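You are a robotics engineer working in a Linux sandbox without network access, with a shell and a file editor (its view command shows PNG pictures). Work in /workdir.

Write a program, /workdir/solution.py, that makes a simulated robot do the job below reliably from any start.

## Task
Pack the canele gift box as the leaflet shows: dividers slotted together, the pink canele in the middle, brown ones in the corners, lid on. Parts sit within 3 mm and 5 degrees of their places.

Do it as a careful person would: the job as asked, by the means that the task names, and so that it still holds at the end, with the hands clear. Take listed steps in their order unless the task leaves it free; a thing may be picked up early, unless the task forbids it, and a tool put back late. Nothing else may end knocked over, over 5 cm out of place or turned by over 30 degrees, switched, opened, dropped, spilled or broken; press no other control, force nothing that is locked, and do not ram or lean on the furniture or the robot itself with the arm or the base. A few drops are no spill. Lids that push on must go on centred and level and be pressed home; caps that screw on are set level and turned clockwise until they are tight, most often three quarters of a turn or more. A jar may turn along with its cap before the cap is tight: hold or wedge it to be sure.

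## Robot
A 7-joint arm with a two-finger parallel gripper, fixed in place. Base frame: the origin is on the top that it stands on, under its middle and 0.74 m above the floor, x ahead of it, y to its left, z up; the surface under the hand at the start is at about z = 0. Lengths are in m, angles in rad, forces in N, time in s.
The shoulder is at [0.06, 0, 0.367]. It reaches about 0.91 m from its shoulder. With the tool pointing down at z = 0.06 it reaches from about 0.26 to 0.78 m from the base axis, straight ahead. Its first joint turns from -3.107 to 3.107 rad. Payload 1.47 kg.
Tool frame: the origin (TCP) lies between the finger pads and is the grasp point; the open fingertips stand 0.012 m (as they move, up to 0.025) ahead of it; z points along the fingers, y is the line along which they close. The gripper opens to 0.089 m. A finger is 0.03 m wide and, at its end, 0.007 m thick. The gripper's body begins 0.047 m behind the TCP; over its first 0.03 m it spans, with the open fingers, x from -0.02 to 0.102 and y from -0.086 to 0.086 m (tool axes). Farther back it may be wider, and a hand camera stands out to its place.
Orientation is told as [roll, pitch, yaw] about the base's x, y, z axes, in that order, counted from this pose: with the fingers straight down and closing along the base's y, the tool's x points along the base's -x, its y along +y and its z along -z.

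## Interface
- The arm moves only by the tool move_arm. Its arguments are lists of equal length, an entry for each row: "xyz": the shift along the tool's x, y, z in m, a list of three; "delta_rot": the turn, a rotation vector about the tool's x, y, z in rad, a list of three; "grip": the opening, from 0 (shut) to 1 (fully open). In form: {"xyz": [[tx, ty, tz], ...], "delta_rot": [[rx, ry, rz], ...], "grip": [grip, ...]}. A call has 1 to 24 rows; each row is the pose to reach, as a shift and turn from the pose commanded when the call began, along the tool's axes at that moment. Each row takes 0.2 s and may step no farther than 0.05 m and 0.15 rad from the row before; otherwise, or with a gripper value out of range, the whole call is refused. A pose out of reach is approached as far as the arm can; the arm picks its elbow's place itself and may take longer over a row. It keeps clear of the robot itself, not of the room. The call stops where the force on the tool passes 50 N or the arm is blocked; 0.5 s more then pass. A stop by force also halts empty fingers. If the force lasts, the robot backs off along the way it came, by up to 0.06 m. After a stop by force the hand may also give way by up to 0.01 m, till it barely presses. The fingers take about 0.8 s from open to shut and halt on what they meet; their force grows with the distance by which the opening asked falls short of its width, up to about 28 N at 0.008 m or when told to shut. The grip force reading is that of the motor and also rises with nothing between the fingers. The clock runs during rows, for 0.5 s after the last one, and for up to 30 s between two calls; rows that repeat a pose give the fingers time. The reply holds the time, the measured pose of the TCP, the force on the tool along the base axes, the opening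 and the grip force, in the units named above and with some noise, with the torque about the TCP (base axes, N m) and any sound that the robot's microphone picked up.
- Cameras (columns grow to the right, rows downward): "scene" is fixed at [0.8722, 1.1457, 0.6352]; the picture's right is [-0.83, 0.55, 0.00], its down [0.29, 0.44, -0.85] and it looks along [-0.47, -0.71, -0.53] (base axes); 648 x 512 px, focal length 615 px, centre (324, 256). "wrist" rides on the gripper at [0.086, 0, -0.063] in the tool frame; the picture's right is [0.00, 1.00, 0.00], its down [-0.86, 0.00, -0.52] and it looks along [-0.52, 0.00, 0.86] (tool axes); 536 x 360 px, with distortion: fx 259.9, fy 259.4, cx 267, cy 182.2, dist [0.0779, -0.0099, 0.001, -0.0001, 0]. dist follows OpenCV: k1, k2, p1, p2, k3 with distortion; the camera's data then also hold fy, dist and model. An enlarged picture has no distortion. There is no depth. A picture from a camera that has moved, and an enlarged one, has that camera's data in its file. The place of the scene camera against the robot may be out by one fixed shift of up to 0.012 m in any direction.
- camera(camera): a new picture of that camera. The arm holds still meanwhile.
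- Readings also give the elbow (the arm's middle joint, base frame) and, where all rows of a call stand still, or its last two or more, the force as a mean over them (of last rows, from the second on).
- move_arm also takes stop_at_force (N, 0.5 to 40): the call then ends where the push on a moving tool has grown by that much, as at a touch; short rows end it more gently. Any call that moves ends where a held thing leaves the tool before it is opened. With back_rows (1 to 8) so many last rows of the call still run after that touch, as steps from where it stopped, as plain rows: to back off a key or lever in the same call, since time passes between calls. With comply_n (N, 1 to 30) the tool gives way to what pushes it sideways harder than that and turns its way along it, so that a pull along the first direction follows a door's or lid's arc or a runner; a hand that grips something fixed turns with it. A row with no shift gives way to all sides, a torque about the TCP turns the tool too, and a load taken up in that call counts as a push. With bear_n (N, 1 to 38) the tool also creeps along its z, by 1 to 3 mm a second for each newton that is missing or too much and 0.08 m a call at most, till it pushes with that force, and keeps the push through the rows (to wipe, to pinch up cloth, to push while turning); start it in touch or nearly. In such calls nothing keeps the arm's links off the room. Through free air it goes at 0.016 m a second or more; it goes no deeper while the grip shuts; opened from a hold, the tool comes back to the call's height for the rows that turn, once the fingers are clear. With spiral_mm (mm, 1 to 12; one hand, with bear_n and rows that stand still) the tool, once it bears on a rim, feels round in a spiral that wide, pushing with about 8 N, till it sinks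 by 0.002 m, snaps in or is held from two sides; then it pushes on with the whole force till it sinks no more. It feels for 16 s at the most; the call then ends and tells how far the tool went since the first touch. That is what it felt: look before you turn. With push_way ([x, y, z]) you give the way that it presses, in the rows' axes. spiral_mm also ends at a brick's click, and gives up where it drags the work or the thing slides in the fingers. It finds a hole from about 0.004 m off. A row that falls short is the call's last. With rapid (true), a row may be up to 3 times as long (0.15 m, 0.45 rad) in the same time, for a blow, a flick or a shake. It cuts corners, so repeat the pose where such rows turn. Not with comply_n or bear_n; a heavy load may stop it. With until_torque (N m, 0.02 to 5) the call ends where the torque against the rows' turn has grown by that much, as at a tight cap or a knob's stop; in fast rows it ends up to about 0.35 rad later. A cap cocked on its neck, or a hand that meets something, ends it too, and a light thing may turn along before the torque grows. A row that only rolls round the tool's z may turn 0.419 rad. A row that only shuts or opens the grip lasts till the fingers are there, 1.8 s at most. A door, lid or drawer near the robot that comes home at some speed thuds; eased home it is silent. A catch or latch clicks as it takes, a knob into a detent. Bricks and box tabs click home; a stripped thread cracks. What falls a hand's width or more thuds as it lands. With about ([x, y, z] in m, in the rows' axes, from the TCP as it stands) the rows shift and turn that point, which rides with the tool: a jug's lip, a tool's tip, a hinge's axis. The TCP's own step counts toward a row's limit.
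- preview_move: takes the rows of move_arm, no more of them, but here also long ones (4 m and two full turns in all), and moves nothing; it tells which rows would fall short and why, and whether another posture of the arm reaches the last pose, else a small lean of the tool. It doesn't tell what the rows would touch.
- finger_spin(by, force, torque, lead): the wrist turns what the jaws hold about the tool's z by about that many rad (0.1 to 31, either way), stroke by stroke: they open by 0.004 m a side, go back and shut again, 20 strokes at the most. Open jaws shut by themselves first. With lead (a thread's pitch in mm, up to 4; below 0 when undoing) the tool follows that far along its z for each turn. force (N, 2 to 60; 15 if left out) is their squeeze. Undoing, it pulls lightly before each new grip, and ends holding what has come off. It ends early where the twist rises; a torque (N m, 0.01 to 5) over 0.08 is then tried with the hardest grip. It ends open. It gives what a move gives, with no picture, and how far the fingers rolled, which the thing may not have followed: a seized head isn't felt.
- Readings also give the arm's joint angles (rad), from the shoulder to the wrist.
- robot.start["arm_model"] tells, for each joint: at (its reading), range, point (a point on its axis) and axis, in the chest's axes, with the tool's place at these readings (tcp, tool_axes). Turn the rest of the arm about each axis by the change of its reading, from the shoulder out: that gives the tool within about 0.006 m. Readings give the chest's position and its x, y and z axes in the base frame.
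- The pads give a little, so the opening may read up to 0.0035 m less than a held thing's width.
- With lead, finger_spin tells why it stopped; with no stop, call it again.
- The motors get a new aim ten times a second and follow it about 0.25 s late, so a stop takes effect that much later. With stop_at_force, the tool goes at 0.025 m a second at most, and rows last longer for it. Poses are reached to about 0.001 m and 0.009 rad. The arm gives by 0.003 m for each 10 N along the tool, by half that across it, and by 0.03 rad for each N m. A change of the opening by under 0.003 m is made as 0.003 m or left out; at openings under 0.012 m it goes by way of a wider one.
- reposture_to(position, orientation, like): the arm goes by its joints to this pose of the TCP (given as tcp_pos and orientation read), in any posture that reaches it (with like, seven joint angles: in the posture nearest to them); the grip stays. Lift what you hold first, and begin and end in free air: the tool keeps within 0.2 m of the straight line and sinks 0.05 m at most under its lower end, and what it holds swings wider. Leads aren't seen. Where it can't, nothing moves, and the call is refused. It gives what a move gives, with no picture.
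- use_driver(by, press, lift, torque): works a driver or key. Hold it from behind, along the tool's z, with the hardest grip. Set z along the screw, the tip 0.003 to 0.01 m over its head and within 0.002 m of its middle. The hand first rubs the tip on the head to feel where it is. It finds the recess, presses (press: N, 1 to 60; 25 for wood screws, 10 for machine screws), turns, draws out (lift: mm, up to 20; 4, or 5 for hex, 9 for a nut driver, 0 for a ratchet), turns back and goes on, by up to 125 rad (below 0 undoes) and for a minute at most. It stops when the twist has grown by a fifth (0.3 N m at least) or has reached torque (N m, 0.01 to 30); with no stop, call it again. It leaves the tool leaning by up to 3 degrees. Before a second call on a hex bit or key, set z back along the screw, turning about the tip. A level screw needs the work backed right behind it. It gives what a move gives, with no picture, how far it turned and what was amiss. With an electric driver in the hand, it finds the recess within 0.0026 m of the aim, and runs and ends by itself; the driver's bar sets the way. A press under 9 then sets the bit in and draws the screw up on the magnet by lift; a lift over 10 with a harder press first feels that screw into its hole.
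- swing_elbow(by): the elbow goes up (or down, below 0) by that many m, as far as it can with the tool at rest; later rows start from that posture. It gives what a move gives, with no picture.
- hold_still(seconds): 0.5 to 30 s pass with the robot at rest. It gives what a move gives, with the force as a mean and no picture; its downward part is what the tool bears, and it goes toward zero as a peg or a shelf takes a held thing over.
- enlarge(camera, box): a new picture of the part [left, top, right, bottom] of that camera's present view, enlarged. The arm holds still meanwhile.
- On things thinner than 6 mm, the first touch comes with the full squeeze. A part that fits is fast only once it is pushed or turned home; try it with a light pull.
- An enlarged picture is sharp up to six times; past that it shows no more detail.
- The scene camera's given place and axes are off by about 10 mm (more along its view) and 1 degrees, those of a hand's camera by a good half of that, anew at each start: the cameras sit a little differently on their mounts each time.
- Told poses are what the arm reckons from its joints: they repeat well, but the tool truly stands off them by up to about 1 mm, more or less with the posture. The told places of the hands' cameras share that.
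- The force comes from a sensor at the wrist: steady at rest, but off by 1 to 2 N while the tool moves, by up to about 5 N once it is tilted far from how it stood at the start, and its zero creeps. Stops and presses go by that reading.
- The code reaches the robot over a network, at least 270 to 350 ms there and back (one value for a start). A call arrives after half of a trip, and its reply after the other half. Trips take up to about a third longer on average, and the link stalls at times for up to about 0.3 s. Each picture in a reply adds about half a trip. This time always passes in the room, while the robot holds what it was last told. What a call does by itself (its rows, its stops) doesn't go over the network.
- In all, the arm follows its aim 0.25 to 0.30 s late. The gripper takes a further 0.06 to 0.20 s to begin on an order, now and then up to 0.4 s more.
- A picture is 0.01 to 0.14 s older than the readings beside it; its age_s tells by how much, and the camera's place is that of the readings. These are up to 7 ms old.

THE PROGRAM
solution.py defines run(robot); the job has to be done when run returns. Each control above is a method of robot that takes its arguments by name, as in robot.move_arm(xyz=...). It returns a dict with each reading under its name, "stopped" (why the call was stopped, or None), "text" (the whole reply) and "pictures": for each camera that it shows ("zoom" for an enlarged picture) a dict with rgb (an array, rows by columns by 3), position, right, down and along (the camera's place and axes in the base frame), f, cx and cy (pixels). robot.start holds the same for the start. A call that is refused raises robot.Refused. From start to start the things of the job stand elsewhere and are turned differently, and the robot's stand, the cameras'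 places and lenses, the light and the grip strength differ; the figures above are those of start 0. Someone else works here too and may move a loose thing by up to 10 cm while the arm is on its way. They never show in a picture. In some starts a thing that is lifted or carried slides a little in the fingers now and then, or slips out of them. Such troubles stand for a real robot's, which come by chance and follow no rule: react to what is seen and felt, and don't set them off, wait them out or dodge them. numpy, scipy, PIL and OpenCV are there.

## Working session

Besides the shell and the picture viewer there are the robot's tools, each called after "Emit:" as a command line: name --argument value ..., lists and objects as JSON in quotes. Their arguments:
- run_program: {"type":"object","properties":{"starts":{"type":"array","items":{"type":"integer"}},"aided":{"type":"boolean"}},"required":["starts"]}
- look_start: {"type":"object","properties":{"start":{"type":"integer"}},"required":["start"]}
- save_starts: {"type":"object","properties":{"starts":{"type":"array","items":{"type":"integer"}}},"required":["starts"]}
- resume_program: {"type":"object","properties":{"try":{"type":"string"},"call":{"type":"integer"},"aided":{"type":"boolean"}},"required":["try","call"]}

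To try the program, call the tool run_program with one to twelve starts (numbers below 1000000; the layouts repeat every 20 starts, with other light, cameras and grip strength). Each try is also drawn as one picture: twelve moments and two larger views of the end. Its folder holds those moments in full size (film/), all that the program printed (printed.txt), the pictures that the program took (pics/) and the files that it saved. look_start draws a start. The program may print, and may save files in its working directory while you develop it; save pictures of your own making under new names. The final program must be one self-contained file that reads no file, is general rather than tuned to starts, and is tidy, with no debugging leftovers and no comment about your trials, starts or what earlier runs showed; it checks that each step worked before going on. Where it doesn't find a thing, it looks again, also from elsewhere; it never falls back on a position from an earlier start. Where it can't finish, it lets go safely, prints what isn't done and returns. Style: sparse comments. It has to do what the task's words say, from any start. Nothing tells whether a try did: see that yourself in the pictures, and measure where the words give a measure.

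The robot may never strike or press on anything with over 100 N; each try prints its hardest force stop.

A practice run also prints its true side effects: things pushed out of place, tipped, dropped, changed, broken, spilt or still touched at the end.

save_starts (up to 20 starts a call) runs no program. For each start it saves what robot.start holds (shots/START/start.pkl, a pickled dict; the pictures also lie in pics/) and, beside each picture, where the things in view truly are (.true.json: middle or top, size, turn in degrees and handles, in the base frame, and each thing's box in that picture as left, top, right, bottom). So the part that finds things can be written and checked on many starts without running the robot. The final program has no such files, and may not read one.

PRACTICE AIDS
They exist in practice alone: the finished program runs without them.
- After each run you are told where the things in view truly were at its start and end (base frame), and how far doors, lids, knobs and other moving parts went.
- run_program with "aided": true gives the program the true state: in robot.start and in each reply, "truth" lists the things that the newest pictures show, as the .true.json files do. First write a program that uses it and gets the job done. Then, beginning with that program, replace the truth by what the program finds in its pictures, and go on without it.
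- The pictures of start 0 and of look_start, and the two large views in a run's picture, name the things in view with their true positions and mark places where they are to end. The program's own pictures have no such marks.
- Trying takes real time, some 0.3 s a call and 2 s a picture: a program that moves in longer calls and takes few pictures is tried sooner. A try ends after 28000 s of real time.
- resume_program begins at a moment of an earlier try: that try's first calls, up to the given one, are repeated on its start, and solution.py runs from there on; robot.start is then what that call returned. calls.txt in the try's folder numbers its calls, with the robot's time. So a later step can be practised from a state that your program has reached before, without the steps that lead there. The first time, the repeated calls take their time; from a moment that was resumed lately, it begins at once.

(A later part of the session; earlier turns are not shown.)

```bash
cd /workdir && wc -l src/*.py && cat src/a_vision.py
```

```text
  397 src/a_vision.py
  193 src/b_arm.py
  639 src/c_task.py
   86 src/z_hooks.py
 1315 total
"""Packs the canele gift box: dividers, caneles, lid.

Things are found in the wrist camera's pictures, first by a coarse search for their colours and
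then by fitting their edges. Poses are 4x4 matrices with the origin under the thing's middle.
"""
from collections import namedtuple
from contextlib import suppress
from copy import copy

import cv2
import numpy as np
from scipy.ndimage import gaussian_filter1d, map_coordinates
from scipy.spatial.transform import Rotation

MM = 0.001
QUARTER = np.pi / 2

BOX_BASE, BOX_OUTER, BOX_INNER = 0.093, 0.086, 0.081  # half widths
BOX_FLOOR, BOX_RIM = 0.006, 0.032
CELL = 0.055
DIVIDER_HALF, DIVIDER_THICK, DIVIDER_HIGH = 0.0802, 0.003, 0.026
CANELE_HIGH = 0.037
CANELE_PROFILE = ((0.0187, 0.002), (0.01655, 0.032), (0.014, 0.036))  # radius, height
LID_HALF, LID_TOP, RIBBON_HALF = 0.092, 0.046, 0.0053
STAND_TOP = 0.010  # of the caneles' board and the dividers' rack
LEAFLET_HALF, LEAFLET_HIGH, LEAFLET_LEAN = 0.21, 0.265, np.radians(25)
MOUNT_PLAY = (0.004, 0.004, 0.008, 0.01, 0.01, 0.01)

# How far a guessed pose may be out, along and about its own axes
STANDING = (0.005, 0.005, 0, 0, 0, 0.05)
ROUGH = (0.01, 0.01, 0.01, 0.01, 0.01, 0.05)


# ---------------------------------------------------------------- geometry

def frame(xyz=(0, 0, 0), turn=(0, 0, 0)):
    pose = np.eye(4)
    pose[:3, :3] = Rotation.from_rotvec(turn).as_matrix()
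    pose[:3, 3] = xyz
    return pose


def upright(x, y, z=0.0, yaw=0.0):
    return frame((x, y, z), (0, 0, yaw))


def apply(pose, points):
    return np.asarray(points) @ pose[:3, :3].T + pose[:3, 3]


def between(first, second):
    return np.linalg.inv(first) @ second


def turn_of(pose):
    return Rotation.from_matrix(pose[:3, :3]).as_rotvec()


def yaw_of(pose):
    return np.arctan2(pose[1, 0], pose[0, 0])


def tilt_of(pose):
    return np.arccos(np.clip(pose[2, 2], -1, 1))


def apart(first, second):
    return np.linalg.norm(first[:2, 3] - second[:2, 3])


def wrap(angle, period=2 * np.pi):
    return (angle + period / 2) % period - period / 2


def heading(angle):
    return np.array([np.cos(angle), np.sin(angle), 0.0])


def ramp(value, low, high):
    return np.clip((value - low) / (high - low), 0, 1)


def corners(xs, ys, zs):
    return np.array([(x, y, z) for x in xs for y in ys for z in zs], float)


def ring(radius, z, count):
    return np.array([radius * heading(a) + (0, 0, z) for a in np.arange(count) * 2 * np.pi / count])


def four_ways(points):
    return np.vstack([apply(upright(0, 0, 0, k * QUARTER), points) for k in range(4)])


# ---------------------------------------------------------------- pictures

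class Lens:
    """What is learnt about the wrist camera: its true mount and the colour of pale wood in it."""

    def __init__(self):
        self.mount = np.eye(4)
        self.tint = np.array([-0.18, -0.34])


class View:
    """An undistorted picture, as maps of how much each pixel looks like each material."""

    def __init__(self, picture, lens):
        self.lens = lens
        self.told = np.eye(4)
        axes = np.array([picture["right"], picture["down"], picture["along"]]).T
        self.told[:3, :3] = Rotation.from_matrix(axes).as_matrix()
        self.told[:3, 3] = picture["position"]
        self.focal = picture["f"]
        self.centre = np.array([picture["cx"], picture["cy"]])
        logs = np.log(cv2.GaussianBlur(picture["rgb"].astype(np.float32), (0, 0), 0.6) + 5)
        self.chroma = np.diff(logs, axis=2)
        self.light = logs[..., 1]
        self.hidden = np.zeros(self.light.shape, np.uint8)
        self.classify()

    def classify(self):
        a, b = np.moveaxis(self.chroma - self.lens.tint.astype(np.float32), 2, 0)
        wood = (abs(a + 0.07) < 0.15) & (abs(b - a) < 0.1)
        light = self.light - np.median(self.light[wood] if wood.mean() > 0.02 else self.light)
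        rosy = b - a
        red = ramp(-a, 0.45, 0.7) * ramp(rosy, 0.35, 0.6)
        self.maps = {
            "light": light / 0.3,
            "ridge": np.clip((light - cv2.GaussianBlur(light, (0, 0), self.focal / 60)) / 0.15, -1, 1),
            "wood": np.clip(a / 0.15, -1.6, 0.6),
            "pale": ramp(a, -0.12, -0.03) * ramp(-abs(rosy), -0.25, -0.12) * ramp(-b, -0.2, -0.1),
            "white": ramp(b + 0.25 * light, 0.06, 0.3) * ramp(-abs(rosy - 0.1), -0.35, -0.2),
            "red": ramp(-a, 0.25, 0.7) * ramp(rosy, 0.25, 0.65) * ramp(-light, 0.1, 0.4),
            "green": ramp(-rosy, 0.08, 0.5),
            "pink": ramp(rosy, 0.1, 0.5) * ramp(light, -0.75, -0.4) * (1 - red),
            "rosy": ramp(rosy, -0.05, 0.4),
            "dark": np.clip(-light, -0.5, 1.1) + np.clip(rosy, -0.2, 0.25) - 2 * red,
            "brown": ramp(rosy, 0.03, 0.22) * ramp(-light, 0.15, 0.6) * ramp(-a, -0.06, 0.02) * (1 - red),
        }

    @property
    def camera(self):
        return self.told @ self.lens.mount

    def project(self, points, pose=np.eye(4)):
        local = apply(between(self.camera, pose), points)
        depth = np.maximum(local[..., 2], 0.01)
        return self.centre + self.focal * local[..., :2] / depth[..., None], depth

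    def without(self, points, pose):
        """The same view with all that lies behind the hull of these points hidden."""
        view = copy(self)
        outline = cv2.convexHull(self.project(points, pose)[0].round().astype(np.int32))
        view.hidden = cv2.fillConvexPoly(self.hidden.copy(), outline, 1)
        return view

    def sample(self, image, pixels):
        """Values at these pixels, NaN where they are hidden or out of the picture."""
        where = np.moveaxis(pixels[..., ::-1], -1, 0)
        values = map_coordinates(image, where, order=1, cval=np.nan)
        values[map_coordinates(self.hidden, where, order=0) > 0] = np.nan
        return values

    def share(self, colour, points, pose):
        values = self.sample(self.maps[colour], self.project(points, pose)[0])
        return np.nan if np.isnan(values).all() else np.nanmean(values)


# ---------------------------------------------------------------- models
# An edge is (start, end, a point on its brighter side, map). A probe is (map, points, weight).

Model = namedtuple("Model", "edges probes piece yaws grid least")


def silhouette(points, eye, colour):
    rays = points - eye
    middle = points.mean(0)
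    axes = np.linalg.svd([middle - eye])[2]
    flat = rays @ axes[1:].T / (rays @ axes[0])[:, None]
    hull = points[cv2.convexHull(flat.astype(np.float32), returnPoints=False).ravel()]
    return [(start, end, middle, colour) for start, end in zip(hull, np.roll(hull, -1, 0))]


def box_edges(eye):
    edges = []
    for k in range(4):
        side = upright(0, 0, 0, k * QUARTER)
        out = eye @ side[:3, 0]

        def slope(corner):
            return (corner[0] - out) / (eye[2] - corner[1])

        def line(corner, half, inside, colour):
            x, z = corner
            edges.append((*apply(side, [(x, -half, z), (x, half, z), (x + inside, 0, z)]), colour))

        outer = [(BOX_OUTER - MM, BOX_RIM), (BOX_OUTER, BOX_RIM - MM),
                 (BOX_BASE, BOX_FLOOR - MM / 2), (BOX_BASE, MM / 2)]
        line(max(outer, key=slope), 0.078, -0.01, "wood")
        if out > BOX_INNER:
            inner = [(BOX_INNER + MM, BOX_RIM), (BOX_INNER, BOX_RIM - MM)]
            line(min(inner, key=slope), 0.066, 0.01, "light")
    return edges


def box_model():
    def square(half, z):
        return four_ways(corners([half], np.linspace(-0.07, 0.07, 6), [z]))

    rim = square(0.0835, BOX_RIM)
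    probes = [("pale", rim, 0.4), ("pale", square(0.104, 0.016), -0.4),
              ("ridge", rim, 0.5), ("ridge", square(0.076, BOX_RIM), -0.3)]
    return Model(box_edges, probes, 0.012, np.radians(np.arange(0, 90, 3)), 2 * MM, 0.35)


def divider_model(colour):
    points = np.vstack([corners((-x, x), (-y, y), (z, DIVIDER_HIGH - z)) for x, y, z in (
        (DIVIDER_HALF, 0.001, 0.0015), (DIVIDER_HALF - 0.0015, 0.001, 0), (DIVIDER_HALF - 0.001, 0.0015, 0.001))])
    along = np.linspace(-0.07, 0.07, 12)
    top = [DIVIDER_HIGH - MM]
    probes = [(colour, corners(along, [0], top), 0.5),
              (colour, corners(along[::2], [0], [0.012]), 0.2),
              (colour, corners((-0.078, -0.075, 0.075, 0.078), [0], top), 0.3),
              (colour, corners(along[1::2], (-0.006, 0.006), top), -0.6),
              (colour, corners((-0.088, -0.084, 0.084, 0.088), [0], top), -0.4)]
    return Model(lambda eye: silhouette(points, eye, colour), probes, 0.008,
                 np.radians(np.arange(0, 180, 1.5)), 1.5 * MM, 0.45)


def canele_model(colour, outline):
    probes = [(colour, ring(0.012, z, 8), 0.33) for z in (0.008, 0.018, 0.030)]
    probes.append((colour, ring(0.034, 0.018, 12), -0.7))
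    return Model(lambda eye: silhouette(CANELE_POINTS, eye, outline), probes, 0.005, [0.0], 2 * MM, 0.6)


def lid_edges(eye):
    edges = silhouette(corners((-LID_HALF, LID_HALF), (-LID_HALF, LID_HALF), (0, LID_TOP - MM / 2)), eye, "wood")
    w, z = RIBBON_HALF, LID_TOP
    for k in range(4):
        a, b, c, d, inside = apply(upright(0, 0, 0, k * QUARTER), [
            (0.03, -w, z), (LID_HALF, -w, z), (LID_HALF, w, z), (0.03, w, z), (0.06, 0, z)])
        edges += [(a, b, inside, "red"), (b, c, inside, "red"), (c, d, inside, "red")]
    return edges


def lid_model():
    along = (0.03, 0.05, 0.07, 0.085)
    probes = [("red", four_ways(corners(along, [0], [LID_TOP])), 0.7),
              ("pale", four_ways(corners(along[::2], (-0.015, 0.015), [LID_TOP])), 0.3),
              ("red", four_ways(corners(along[::2], (-0.012, 0.012), [LID_TOP])), -0.7)]
    return Model(lid_edges, probes, 0.012, np.radians(np.arange(0, 90, 3)), 3 * MM, 0.45)


BOX, LID = box_model(), lid_model()
DIVIDERS = {colour: divider_model(colour) for colour in ("white", "red")}
CANELE_POINTS = np.vstack([ring(radius, z, 24) for radius, z in CANELE_PROFILE])
CANELES = {colour: canele_model(colour, outline)
           for colour, outline in (("pink", "pink"), ("green", "green"), ("brown", "dark"))}
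CANELES_IN_SHADE = dict(CANELES, brown=canele_model("brown", "rosy"))


# ---------------------------------------------------------------- search and fit

def scan(view, model, centre, span, z=0.0, most=6):
    """Upright poses within span of centre whose colours match the model, the best first."""
    pad = int(max(np.hypot(*points[:, :2].T).max() for _, points, _ in model.probes) / model.grid) + 2
    half = int(span / model.grid)
    size = 2 * half + 1
    steps = np.arange(-half - pad, half + pad + 1) * model.grid
    x, y = np.meshgrid(centre[0] + steps, centre[1] + steps, indexing="ij")
    layers = []
    for colour, points, weight in model.probes:
        pixels = view.project(np.dstack([x, y, np.full(x.shape, z + points[0, 2])]))[0]
        layer = view.sample(view.maps[colour], pixels)
        layers.append(np.nan_to_num(layer) * np.float32(weight / len(points)))
    best, best_yaw = np.full((size, size), -9.0), np.zeros((size, size))
    for yaw in model.yaws:
        score = np.zeros((size, size), np.float32)
        for layer, (_, points, _) in zip(layers, model.probes):
            for i, j, _ in pad + np.rint(apply(upright(0, 0, 0, yaw), points) / model.grid).astype(int):
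                score += layer[i:i + size, j:j + size]
        best_yaw[score > best] = yaw
        best = np.maximum(best, score)
    x, y = x[pad:-pad, pad:-pad], y[pad:-pad, pad:-pad]
    found = []
    while len(found) < most and best.max() > model.least:
        at = np.unravel_index(best.argmax(), best.shape)
        found.append(upright(x[at], y[at], z, best_yaw[at]))
        best[np.hypot(x - x[at], y - y[at]) < 0.028] = -9
    return found


def trace(view, model, pose, reach):
    """For the visible pieces of the model's edges: the point, and the pixel and normal of the edge near it."""
    pieces, colours = [], []
    for start, end, inside, colour in model.edges(between(pose, view.camera)[:3, 3]):
        count = max(1, round(np.linalg.norm(end - start) / model.piece))
        step = (end - start) / count
        pieces += [(start + (i + 0.15) * step, start + (i + 0.85) * step, inside) for i in range(count)]
        colours += [colour] * count
    pieces, colours = np.array(pieces), np.array(colours)
    pixels, depth = view.project(pieces, pose)
    middle, along = pixels[:, :2].mean(1), pixels[:, 1] - pixels[:, 0]
    length = np.linalg.norm(along, axis=1) + 1e-9
    normal = along[:, ::-1] * (1, -1) / length[:, None]
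    normal *= np.sign(((middle - pixels[:, 2]) * normal).sum(1))[:, None]
    scale = view.focal / depth[:, :2].mean(1)
    blur = max(reach / 8, 0.8 / np.median(scale))
    offsets = np.linspace(-1, 1, 61) * (reach + blur)
    grid = (middle[:, None, None] + along[:, None, None] * np.linspace(-0.5, 0.5, 7)[:, None]
            + (normal * scale[:, None])[:, None, None] * offsets[:, None, None])
    profile = np.zeros(grid.shape[:2])
    for colour in set(colours):
        profile[colours == colour] = view.sample(view.maps[colour], grid[colours == colour]).mean(2)
    visible = ~np.isnan(profile[:, 22:39]).any(1) & (length > 0.4 * MM * scale)
    width = blur / (offsets[1] - offsets[0])
    drop = np.nan_to_num(-2.5 * width * gaussian_filter1d(profile, width, axis=1, order=1, mode="nearest", truncate=2.5))
    peaks = (drop[:, 1:-1] > drop[:, :-2]) & (drop[:, 1:-1] >= drop[:, 2:]) & (drop[:, 1:-1] > 0.12)
    at = 1 + (peaks * drop[:, 1:-1] / (1 + (offsets[1:-1] / reach) ** 2)).argmax(1)
    left, top, right = (drop[np.arange(len(at)), at + k] for k in (-1, 0, 1))
    shift = offsets[at] + (offsets[1] - offsets[0]) * (right - left) / np.maximum(2 * (2 * top - left - right), 1e-9)
    keep = visible & peaks.any(1)
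    edge = middle + normal * (shift * scale)[:, None]
    return pieces[keep, :2].mean(1), edge[keep], (normal / scale[:, None])[keep], visible.sum()


Fit = namedtuple("Fit", "pose match count doubt")


def fit(views, model, guess, freedom, reaches=(6 * MM, 3 * MM, 1.5 * MM), tolerance=0.6 * MM, with_mount=False):
    """Fits the model's edges. freedom: how far the guess may be out along and about its own axes."""
    lens = views[0].lens
    mount = lens.mount
    spread = np.r_[freedom, MOUNT_PLAY if with_mount else [0] * 6]
    free = np.flatnonzero(spread)

    def settle(x):
        full = np.zeros(12)
        full[free] = x * spread[free]
        lens.mount = mount @ frame(full[6:9], full[9:]) if with_mount else mount
        return guess @ frame(full[:3], full[3:6])

    def errors(x):
        pose = settle(x)
        return np.concatenate([((view.project(points, pose)[0] - edge) * normal).sum(1)
                               for view, (points, edge, normal, _) in zip(views, traces)])

    x = np.zeros(len(free))
    for reach in reaches:
        traces = [trace(view, model, settle(x), reach) for view in views]
        for noise in np.linspace(reach / 2, max(reach / 5, tolerance / 2), 5):
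            error = errors(x)
            slopes = np.array([errors(x + step) - error for step in np.eye(len(x)) * 1e-3]) / 1e-3
            weighted = slopes / (noise ** 2 + error ** 2 * (1 + (error / (3 * noise)) ** 2))
            certainty = weighted @ slopes.T + np.eye(len(x))
            x = x - np.linalg.solve(certainty, weighted @ error + x)
    good = int((abs(errors(x)) < tolerance).sum())
    doubt = np.zeros(12)
    doubt[free] = np.sqrt(np.diag(np.linalg.inv(certainty))) * spread[free]
    return Fit(settle(x), good / max(1, sum(t[3] for t in traces)), good, doubt[:6])


def recognise(view, model, centre, span, freedom, levels=(0.0,), tolerance=MM, most=3):
    """Fits of all that looks like the model near centre, the best first."""
    fits = [fit([view], model, guess, freedom, tolerance=tolerance)
            for z in levels for guess in scan(view, model, centre, span, z, most)]
    return sorted(fits, key=lambda found: -found.count * found.match)


def calibrate(views, poses):
    """Finds the camera's mount from views of the box and the box's pose as each of them gave it."""
    lens = views[0].lens
    rows = np.vstack([np.c_[np.eye(3)[:, :2], -view.camera[:3, :3]] for view in views])
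    x, y, *shift = np.linalg.lstsq(rows, np.concatenate([pose[:3, 3] for pose in poses]), rcond=None)[0]
    lens.mount = lens.mount @ frame(shift)
    box = fit(views, BOX, upright(x, y, 0, yaw_of(poses[-1])), STANDING, (0.006, 0.004, 0.002, 0.0015), with_mount=True).pose
    return box, min(fit([view], BOX, box, (1e-5,) * 6, (0.0015,)).match for view in views)


def find_leaflet(view, box):
    """Pose of the leaflet's front foot with x pointing away from it, or None."""
    steps = np.arange(-0.4, 0.4, 0.004)
    x, y = np.meshgrid(box[0, 3] + steps, box[1, 3] + steps, indexing="ij")
    white = view.sample(view.maps["white"], view.project(np.dstack([x, y, 0 * x]))[0]) > 0.4
    paper = cv2.morphologyEx(cv2.medianBlur(white.astype(np.uint8), 5), cv2.MORPH_OPEN, np.ones((5, 5)))
    count, labels, stats, _ = cv2.connectedComponentsWithStats(paper)
    if count < 2:
        return None
    sheet = labels == 1 + stats[1:, cv2.CC_STAT_AREA].argmax()
    outline = cv2.approxPolyDP(cv2.convexHull(np.c_[x[sheet], y[sheet]].astype(np.float32)), 0.01, True)[:, 0]
    ends = np.stack([outline, np.roll(outline, -1, 0)], 1)
    first, second = ends[np.linalg.norm(ends.mean(1) - box[:2, 3], axis=1).argmin()].astype(float)
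    if np.linalg.norm(second - first) < LEAFLET_HALF:
        return None
    foot = upright(*(first + second) / 2, 0, np.arctan2(*(second - first)[::-1]) + QUARTER)
    return foot if between(foot, box)[0, 3] > 0 else foot @ upright(0, 0, 0, np.pi)
```

```bash
cd /workdir && cat src/b_arm.py && cat src/z_hooks.py && cat build.sh && cat dev/r.py
```

```text
# ---------------------------------------------------------------- arm

SHOULDER = np.array([0.06, 0.0, 0.367])
FULL_OPENING = 0.0888
FINGERS_DOWN = np.diag([1.0, -1.0, -1.0, 1.0])
TOLD_ZERO = np.diag([-1.0, 1.0, -1.0])  # the tool's axes at an orientation reading of zero
CAMERA_AT = np.array([0.086, 0.0, -0.063])
NECK = 0.247  # from the TCP back to the wrist


class Trouble(Exception):
    """A step did not work; it may be tried again."""


class OutOfReach(Trouble):
    pass


def hand_at(point, facing, tilt=0.0):
    """Fingers down, the camera on the side `facing`; with tilt they point that way too."""
    return upright(*point, facing) @ FINGERS_DOWN @ frame(turn=(0, tilt, 0))


def vantage(spot, distance, facing, tilt):
    """A hand pose that has the spot in the part of the picture that the fingers leave free."""
    sight = np.array([-np.sin(0.35), 0, np.cos(0.35)])
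    return hand_at(spot, facing, tilt) @ frame(-CAMERA_AT - distance * sight)


def raised(pose, height):
    return frame((0, 0, height)) @ pose


def bearing(point):
    return np.arctan2(point[1] - SHOULDER[1], point[0] - SHOULDER[0])


def radius_of(point):
    return np.hypot(point[0] - SHOULDER[0], point[1] - SHOULDER[1])


def polar(radius, angle, z=0.0):
    return SHOULDER * (1, 1, 0) + radius * heading(angle) + (0, 0, z)


def wrist_turn(hand):
    return wrap(yaw_of(hand) - bearing(hand[:3, 3]))


def strain(hand):
    """How far the wrist is from the distances that the arm reaches with ease."""
    distance = np.linalg.norm(apply(hand, (0, 0, -NECK)) - SHOULDER)
    return max(0.0, 0.23 - distance, distance - 0.69)


def fingertip(opening):
    return np.interp(opening, (0.018, 0.036, 0.053, 0.071, 0.089), (0.024, 0.023, 0.021, 0.017, 0.011))


def finger_points(opening, side):
    tip, inner = fingertip(opening), opening / 2 - MM
    return np.vstack([corners((-0.017, 0.017), (side * inner, side * (inner + 0.013)), [tip + 2 * MM]),
                      corners((-0.02, 0.02), (side * inner, side * (inner + 0.022)), [tip - 0.04]),
                      corners((-0.02, 0.02), (side * inner, side * (inner + 0.045)), [-0.04])])


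def arm_points(hand, opening):
    """Points on the fingers, the hand and the forearm, and how thick the arm is around each."""
    y = opening / 2 + np.array([0.0, 0.004, 0.009])
    thin = np.vstack([corners(np.linspace(-0.015, 0.015, 5), np.r_[y, -y], fingertip(opening) - np.array([0, 0.02])),
                      corners(np.linspace(-0.02, 0.11, 8), np.linspace(-0.086, 0.086, 9), [-0.047]),
                      corners([-0.07], (-0.03, 0, 0.03), (-0.09, -0.13))])
    neck = apply(hand, corners([0], [0], (-0.14, -0.19, -NECK)))
    back = -heading(bearing(neck[-1]))
    back -= hand[:3, 2] * (back @ hand[:3, 2])
    wrist = neck[-1] + 0.076 * back / np.linalg.norm(back)
    sag = np.sqrt(max(0.325 ** 2 - np.sum((wrist - SHOULDER) ** 2) / 4, 0))
    elbow = (wrist + SHOULDER) / 2 + (0, 0, 0.8 * sag)
    thick = np.vstack([neck, np.linspace(wrist, elbow, 7)])
    return np.vstack([apply(hand, thin), thick]), np.r_[np.zeros(len(thin)), np.full(len(thick), 0.052)]


class Arm:
    def __init__(self, robot):
        self.robot = robot
        self.read(robot.start)
        self.aim = self.pose.copy()
        self.opening = min(self.width, FULL_OPENING)

    def read(self, reply):
        self.pose = frame(reply["tcp_pos"])
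        self.pose[:3, :3] = Rotation.from_euler("xyz", reply["orientation"]).as_matrix() @ TOLD_ZERO
        self.width, self.squeeze = reply["grip_width"], reply["grip_force"]
        self.joints = reply["joint angles"]
        return reply

    @property
    def height(self):
        return self.pose[2, 3]

    def rows(self, poses):
        steps = [between(self.aim, pose) for pose in poses]
        return dict(xyz=[step[:3, 3].tolist() for step in steps], delta_rot=[turn_of(step).tolist() for step in steps],
                    grip=[self.opening / FULL_OPENING] * len(steps))

    @staticmethod
    def path(start, goal, step, eased=False):
        """Poses on an arc round the base, turning the way that the last joint allows."""
        first, last = start[:3, 3], goal[:3, 3]
        swing = wrap(bearing(last) - bearing(first))
        spin = wrist_turn(goal) - wrist_turn(start) + swing
        if abs(wrap(spin)) < 0.3:
            spin = wrap(spin)
        rest = turn_of(between(upright(0, 0, 0, spin) @ start, goal))
        near, far = radius_of(first), radius_of(last)
        length = np.linalg.norm([swing * max(near, far), far - near, last[2] - first[2]])
        count = max(length / step, (abs(spin) + np.linalg.norm(rest)) / 0.14, 0.5)
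        count = int(np.ceil(count * (QUARTER if eased else 1)))
        poses = []
        for t in np.arange(1, count + 1) / count:
            t = (1 - np.cos(np.pi * t)) / 2 if eased else t
            pose = upright(0, 0, 0, t * spin) @ start @ frame(turn=t * rest)
            pose[:3, 3] = polar(near + t * (far - near), bearing(first) + t * swing, first[2] + t * (last[2] - first[2]))
            poses.append(pose)
        return poses

    def move(self, goal, step=0.045, opening=None, touch=None, eased=False):
        """Goes to the pose. With touch (N) it tells whether it met something; any other stop is trouble."""
        if opening is not None:
            self.opening = opening
        poses = self.path(self.aim, goal, step, eased)
        for first in range(0, len(poses), 20):
            part = poses[first:first + 20]
            options = {"stop_at_force": touch} if touch else {}
            stopped = self.read(self.robot.move_arm(**self.rows(part), **options))["stopped"]
            if stopped:
                passed = [self.aim] + part
                self.aim = min(passed, key=lambda pose: np.linalg.norm(between(pose, self.pose)[:3] - np.eye(4)[:3]))
                self.aim[2, 3] = self.height
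            else:
                self.aim = part[-1]
            # The arm stops up to half a millimetre beside its aim, so readings only trim the reckoning.
            error = between(self.aim, self.pose)
            astray = np.linalg.norm(error[:3, 3]) > 0.004 or np.linalg.norm(turn_of(error)) > 0.03
            gain = 1.0 if astray else 0.25
            self.aim = self.aim @ frame(gain * error[:3, 3], gain * turn_of(error))
            if stopped and touch:
                return True
            if stopped:
                raise Trouble(f"the move was stopped: {stopped}")
        if np.linalg.norm(self.pose[:3, 3] - goal[:3, 3]) > 0.01:
            raise OutOfReach("the hand fell short of its goal")
        return False

    def travel(self, goal, opening):
        """Takes the empty hand to a pose in free air, in another posture if need be."""
        try:
            self.move(goal, opening=opening)
        except OutOfReach:
            self.settle_posture(goal)
        if abs(self.joints[2]) > 0.6:  # near the base the first and third joints wind up against each other
            self.settle_posture(goal)

    def rise(self, height, step=0.03):
        if self.aim[2, 3] < height - MM:
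            self.move(raised(self.aim, height - self.aim[2, 3]), step)

    def grip(self, opening):
        self.opening = opening
        self.read(self.robot.move_arm(**self.rows([self.aim])))

    @property
    def holding(self):
        return self.squeeze > 1.5 and self.width > MM

    def reaches(self, *goals):
        poses = []
        for start, goal in zip((self.aim,) + goals, goals):
            poses += self.path(start, goal, 0.1)[::-5][::-1]
        return "would fall short" not in self.robot.preview_move(**self.rows(poses))

    def settle_posture(self, goal):
        """Goes there with the elbow up, from where all of the table is in reach."""
        angles = Rotation.from_matrix(goal[:3, :3] @ TOLD_ZERO).as_euler("xyz")
        like = [bearing(goal[:3, 3]), 0.0, 0.0, 2.0, 0.0, 1.0, -wrist_turn(goal)]
        try:
            self.read(self.robot.reposture_to(position=goal[:3, 3].tolist(), orientation=angles.tolist(), like=like))
            self.aim = self.pose.copy()
        except self.robot.Refused:
            self.move(goal)
            self.read(self.robot.swing_elbow(by=0.3))


# ======================= practice hooks (not in the final program)
import pickle as _pickle, sys as _sys, traceback as _tb, functools as _ft
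_S = dict(n=0, truth={}, pics=[], clock=0, lens=None)
def _log(*a):
    with open("out.txt", "a") as f: print(*a, file=f)
def _p(T): return "[%.1f %.1f %.1f y%.1f t%.1f]" % (*(T[:3, 3] * 1000), np.degrees(yaw_of(T)), np.degrees(tilt_of(T)))
def _name(model):
    return {id(BOX): "box", id(LID): "lid", **{id(m): "div-" + c for c, m in DIVIDERS.items()}, **{id(m): "can-" + c for c, m in [*CANELES.items(), *CANELES_IN_SHADE.items()]}}.get(id(model), "?")
_TN = {"box": "paulownia box", "lid": "wooden box lid", "div-white": "box divider", "div-red": "box divider", "can-pink": "berry canele", "can-green": "matcha canele", "can-brown": "plain canele"}
_fit = fit
_FITS = []
def fit(views, model, guess, freedom, *a, **k):
    f = _fit(views, model, guess, freedom, *a, **k)
    fr = _sys._getframe(1); who = fr.f_code.co_name
    while who.startswith("<"): fr = fr.f_back; who = fr.f_code.co_name
    if who == "recognise" and fr.f_back.f_code.co_name == "lid_over_box": who = "lid_over_box"
    if who in ("recognise", "spot_dividers", "calibrate"): return f
    t = [t for t in getattr(views[-1], "truth", []) if t["name"] == _TN.get(_name(model))]
    s = ""
    if t:
        mid = apply(f.pose, (0, 0, {"box": .016, "lid": .0355, "div": .013, "can": .0185}[_name(model)[:3]]))
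        t = min(t, key=lambda t: np.linalg.norm(t["centre"] - mid))
        s = " err %s tyaw %s ttilt %s" % (((mid - t["centre"]) * 1000).round(1), t["yaw"], t["tilt"])
    d = between(guess, f.pose)
    _log("     fit#%s %s %s %s d%s m%.2f n%d doubt%.2f%s" % (getattr(views[-1], "n", "?"), who, _name(model), _p(f.pose), (d[:3, 3] * 1000).round(1), f.match, f.count, f.doubt[:2].max() * 1000, s))
    _FITS.append(dict(n=[getattr(v, "n", None) for v in views], who=who, model=_name(model), guess=guess, pose=f.pose, match=f.match))
    return f
class _Proxy:
    def __init__(s, r): s._r = r; s.start = r.start; s.Refused = r.Refused
    def __getattr__(s, name):
        def call(**k):
            try: r = getattr(s._r, name)(**k)
            except s._r.Refused as e:
                _log("   REFUSED", name, e); raise
            _S["n"] += 1
            if name == "preview_move":
                if "would fall short" in r: _log("     preview short:", r["text"][:200].replace("\n", " "))
                return r
            if "truth" in r: _S["truth"] = r["truth"]
            if "tcp_pos" in r:
                extra = [l for l in r["text"].split("\n") if l.split(":")[0] not in ("clock", "tcp_pos", "orientation", "force", "torque", "grip_width", "grip_force", "joint angles", "elbow", "chest position", "chest axes", "mean force", "joints allow a turn about the tool's z of")]
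                _log("   %d %s t%.0f %s F%s w%.1f/%.1f g%.1f q3=%.2f %s %s" % (_S["n"], name[:4], r["clock"], (np.array(r["tcp_pos"]) * 1000).round(1), r["force"], r["grip_width"] * 1000, k["grip"][-1] * 88.8 if "grip" in k else -1, r["grip_force"], r["joint angles"][2], ("touch%s" % k["stop_at_force"]) if "stop_at_force" in k else "", (r["stopped"], extra) if r["stopped"] or extra else ""))
            return r
        return call
_look = Packer.look
def _look2(self, *a, **k):
    v = _look(self, *a, **k); v.n = _S["n"]; v.truth = _S["truth"]
    _S["pics"].append(dict(n=v.n, hand=self.arm.pose.copy(), width=self.arm.width, truth=v.truth, box=self.box, who=[f.name for f in _tb.extract_stack()[-5:-1]]))
    return v
Packer.look = _look2
def _wrap(name):
    f = getattr(Packer, name)
    @_ft.wraps(f)
    def g(self, *a, **k):
        _log("STEP", name, *[x for x in a if isinstance(x, str)])
        try: r = f(self, *a, **k)
        except Trouble as e:
            _log("TROUBLE", name, e, "call", _S["n"]); print("T", _S["n"], name, e); raise
        if name == "get_bearings":
            _log("  mount", (self.lens.mount[:3, 3] * 1000).round(1), (turn_of(self.lens.mount) * 1000).round(1), "box", _p(self.box), "leaflet", self.leaflet is not None and _p(self.leaflet), self.last_seen)
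        _S["lens"] = (self.lens.mount, self.lens.tint); _S["leaflet"] = self.leaflet
        return r
    setattr(Packer, name, g)
for _n in ("get_bearings", "pack_divider", "pack_canele", "stand_canele", "check_caneles", "pack_lid"): _wrap(_n)
def _final():
    pics = [p for p in _S["pics"] if "inspect" in p["who"] and p["truth"]]
    boxes = [f for f in _FITS if f["model"] == "box"]
    if not pics: return
    p = pics[-1]; B = [f for f in boxes if f["n"] == [p["n"]]][-1]["pose"]
    out = []
    for t in p["truth"]:
        l = apply(np.linalg.inv(B), t["centre"]) * 1000
        if t["name"].endswith(" canele") and abs(l[:2]).max() < 90:
            out.append("%.1f" % np.linalg.norm(l - np.r_[55 * np.round(l[:2] / 55), 24.5]) + ("t%d" % t["tilt"] if t["tilt"] > 1 else ""))
    print("off", " ".join(out), "calls", _S["n"])
_run = run
def run(robot):
    np.set_printoptions(suppress=True, linewidth=200, precision=3)
    try:
        _run(_Proxy(robot))
    except Exception:
        _log(_tb.format_exc()); print(_tb.format_exc()[-600:])
    _final()
    _pickle.dump(dict(pics=_S["pics"], lens=_S["lens"], leaflet=_S.get("leaflet"), fits=_FITS), open("log.pkl", "wb"))
#!/bin/sh
cd /workdir
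cat src/a_vision.py src/b_arm.py src/c_task.py > core.py
if [ "$1" = final ]; then cp core.py solution.py; else cat core.py src/z_hooks.py > solution.py; fi
python -c "import ast;ast.parse(open('solution.py').read())" && python -m pyflakes core.py 2>/dev/null; wc -l solution.py
import sys; sys.path.insert(0,'/workdir/dev'); sys.path.insert(0,'/workdir')
from off import *
from core import *
import core
class Run:
    def __init__(s,name):
        s.dir=glob.glob('/workdir/runs/'+name)[0]; s.log=pickle.load(open(s.dir+'/log.pkl','rb'))
        s.lens=Lens()
        if s.log['lens']: s.lens.mount,s.lens.tint=s.log['lens']
        fs=sorted(glob.glob(s.dir+'/pics/*zoom.png'),key=lambda f:int(os.path.basename(f).split('_')[0]))
        sc=json.load(open(s.dir+'/pics/000_scene.json'))['position'] if os.path.exists(s.dir+'/pics/000_scene.json') else [9,9,9]
        fs=[f for f in fs if np.linalg.norm(np.array(json.load(open(f[:-4]+'.json'))['position'])-sc)>0.01]
        fs=fs[len(fs)-len(s.log['pics']):]
        s.pics={p['n']:dict(p,file=f) for p,f in zip(s.log['pics'],fs)}
    def view(s,n):
        p=s.pics[n]; d=load(p['file']); w=View(d,s.lens); w.rgb=d['rgb']; w.truth=p['truth']; w.hand=p['hand']; w.box=p['box']; w.n=n; w.width=p['width']
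        for k in (-1,1): w=w.without(finger_points(p['width'],k),p['hand'])
        return w
    def fits(s,who=None,model=None):
        return [f for f in s.log['fits'] if (who is None or f['who']==who) and (model is None or f['model'].startswith(model))]
def draw(w,model=None,pose=None,reach=0.0015,img=None):
    im=(np.ascontiguousarray(w.rgb[:,:,::-1]) if img is None else img).copy()
    cs,_=cv2.findContours(w.hidden,cv2.RETR_LIST,cv2.CHAIN_APPROX_SIMPLE); cv2.drawContours(im,cs,-1,(255,255,0),1)
    if model is not None:
        for a,b,_,c in model.edges(between(pose,w.camera)[:3,3]):
            p=w.project(np.array([a,b]),pose)[0]; cv2.line(im,tuple((p[0]*16).astype(int)),tuple((p[1]*16).astype(int)),(255,0,0),1,cv2.LINE_AA,4)
        P,e,n,_=trace(w,model,pose,reach)
        for q in e: cv2.circle(im,tuple((q*16).astype(int)),16,(0,255,0),-1,cv2.LINE_AA,4)
    return im
def gray(m,lo=0,hi=1): return cv2.cvtColor((np.clip((m-lo)/(hi-lo),0,1)*255).astype(np.uint8),cv2.COLOR_GRAY2BGR)
def crop(w,im,pose,half=0.04,size=260,z=0.018):
    c,d=w.project(np.array([[0,0,z]]),pose); r=half*w.focal/d[0]; k=size/(2*r)
    return cv2.warpAffine(im,np.array([[k,0,size/2-k*c[0,0]],[0,k,size/2-k*c[0,1]]]),(size,size),flags=cv2.INTER_CUBIC)
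def grid(ims,cols,out,scale=1):
    ims=list(ims)
    while len(ims)%cols: ims.append(np.zeros_like(ims[0]))
    m=np.vstack([np.hstack(ims[i:i+cols]) for i in range(0,len(ims),cols)])
    cv2.imwrite(out,cv2.resize(m,None,fx=scale,fy=scale,interpolation=cv2.INTER_AREA))
def show(T): return np.r_[T[:3,3]*1000,np.degrees(yaw_of(T)),np.degrees(tilt_of(T))].round(1)
def tru(w,name): return [t for t in w.truth if t['name']==name]
TN={"pink":"berry canele","green":"matcha canele","brown":"plain canele"}
```

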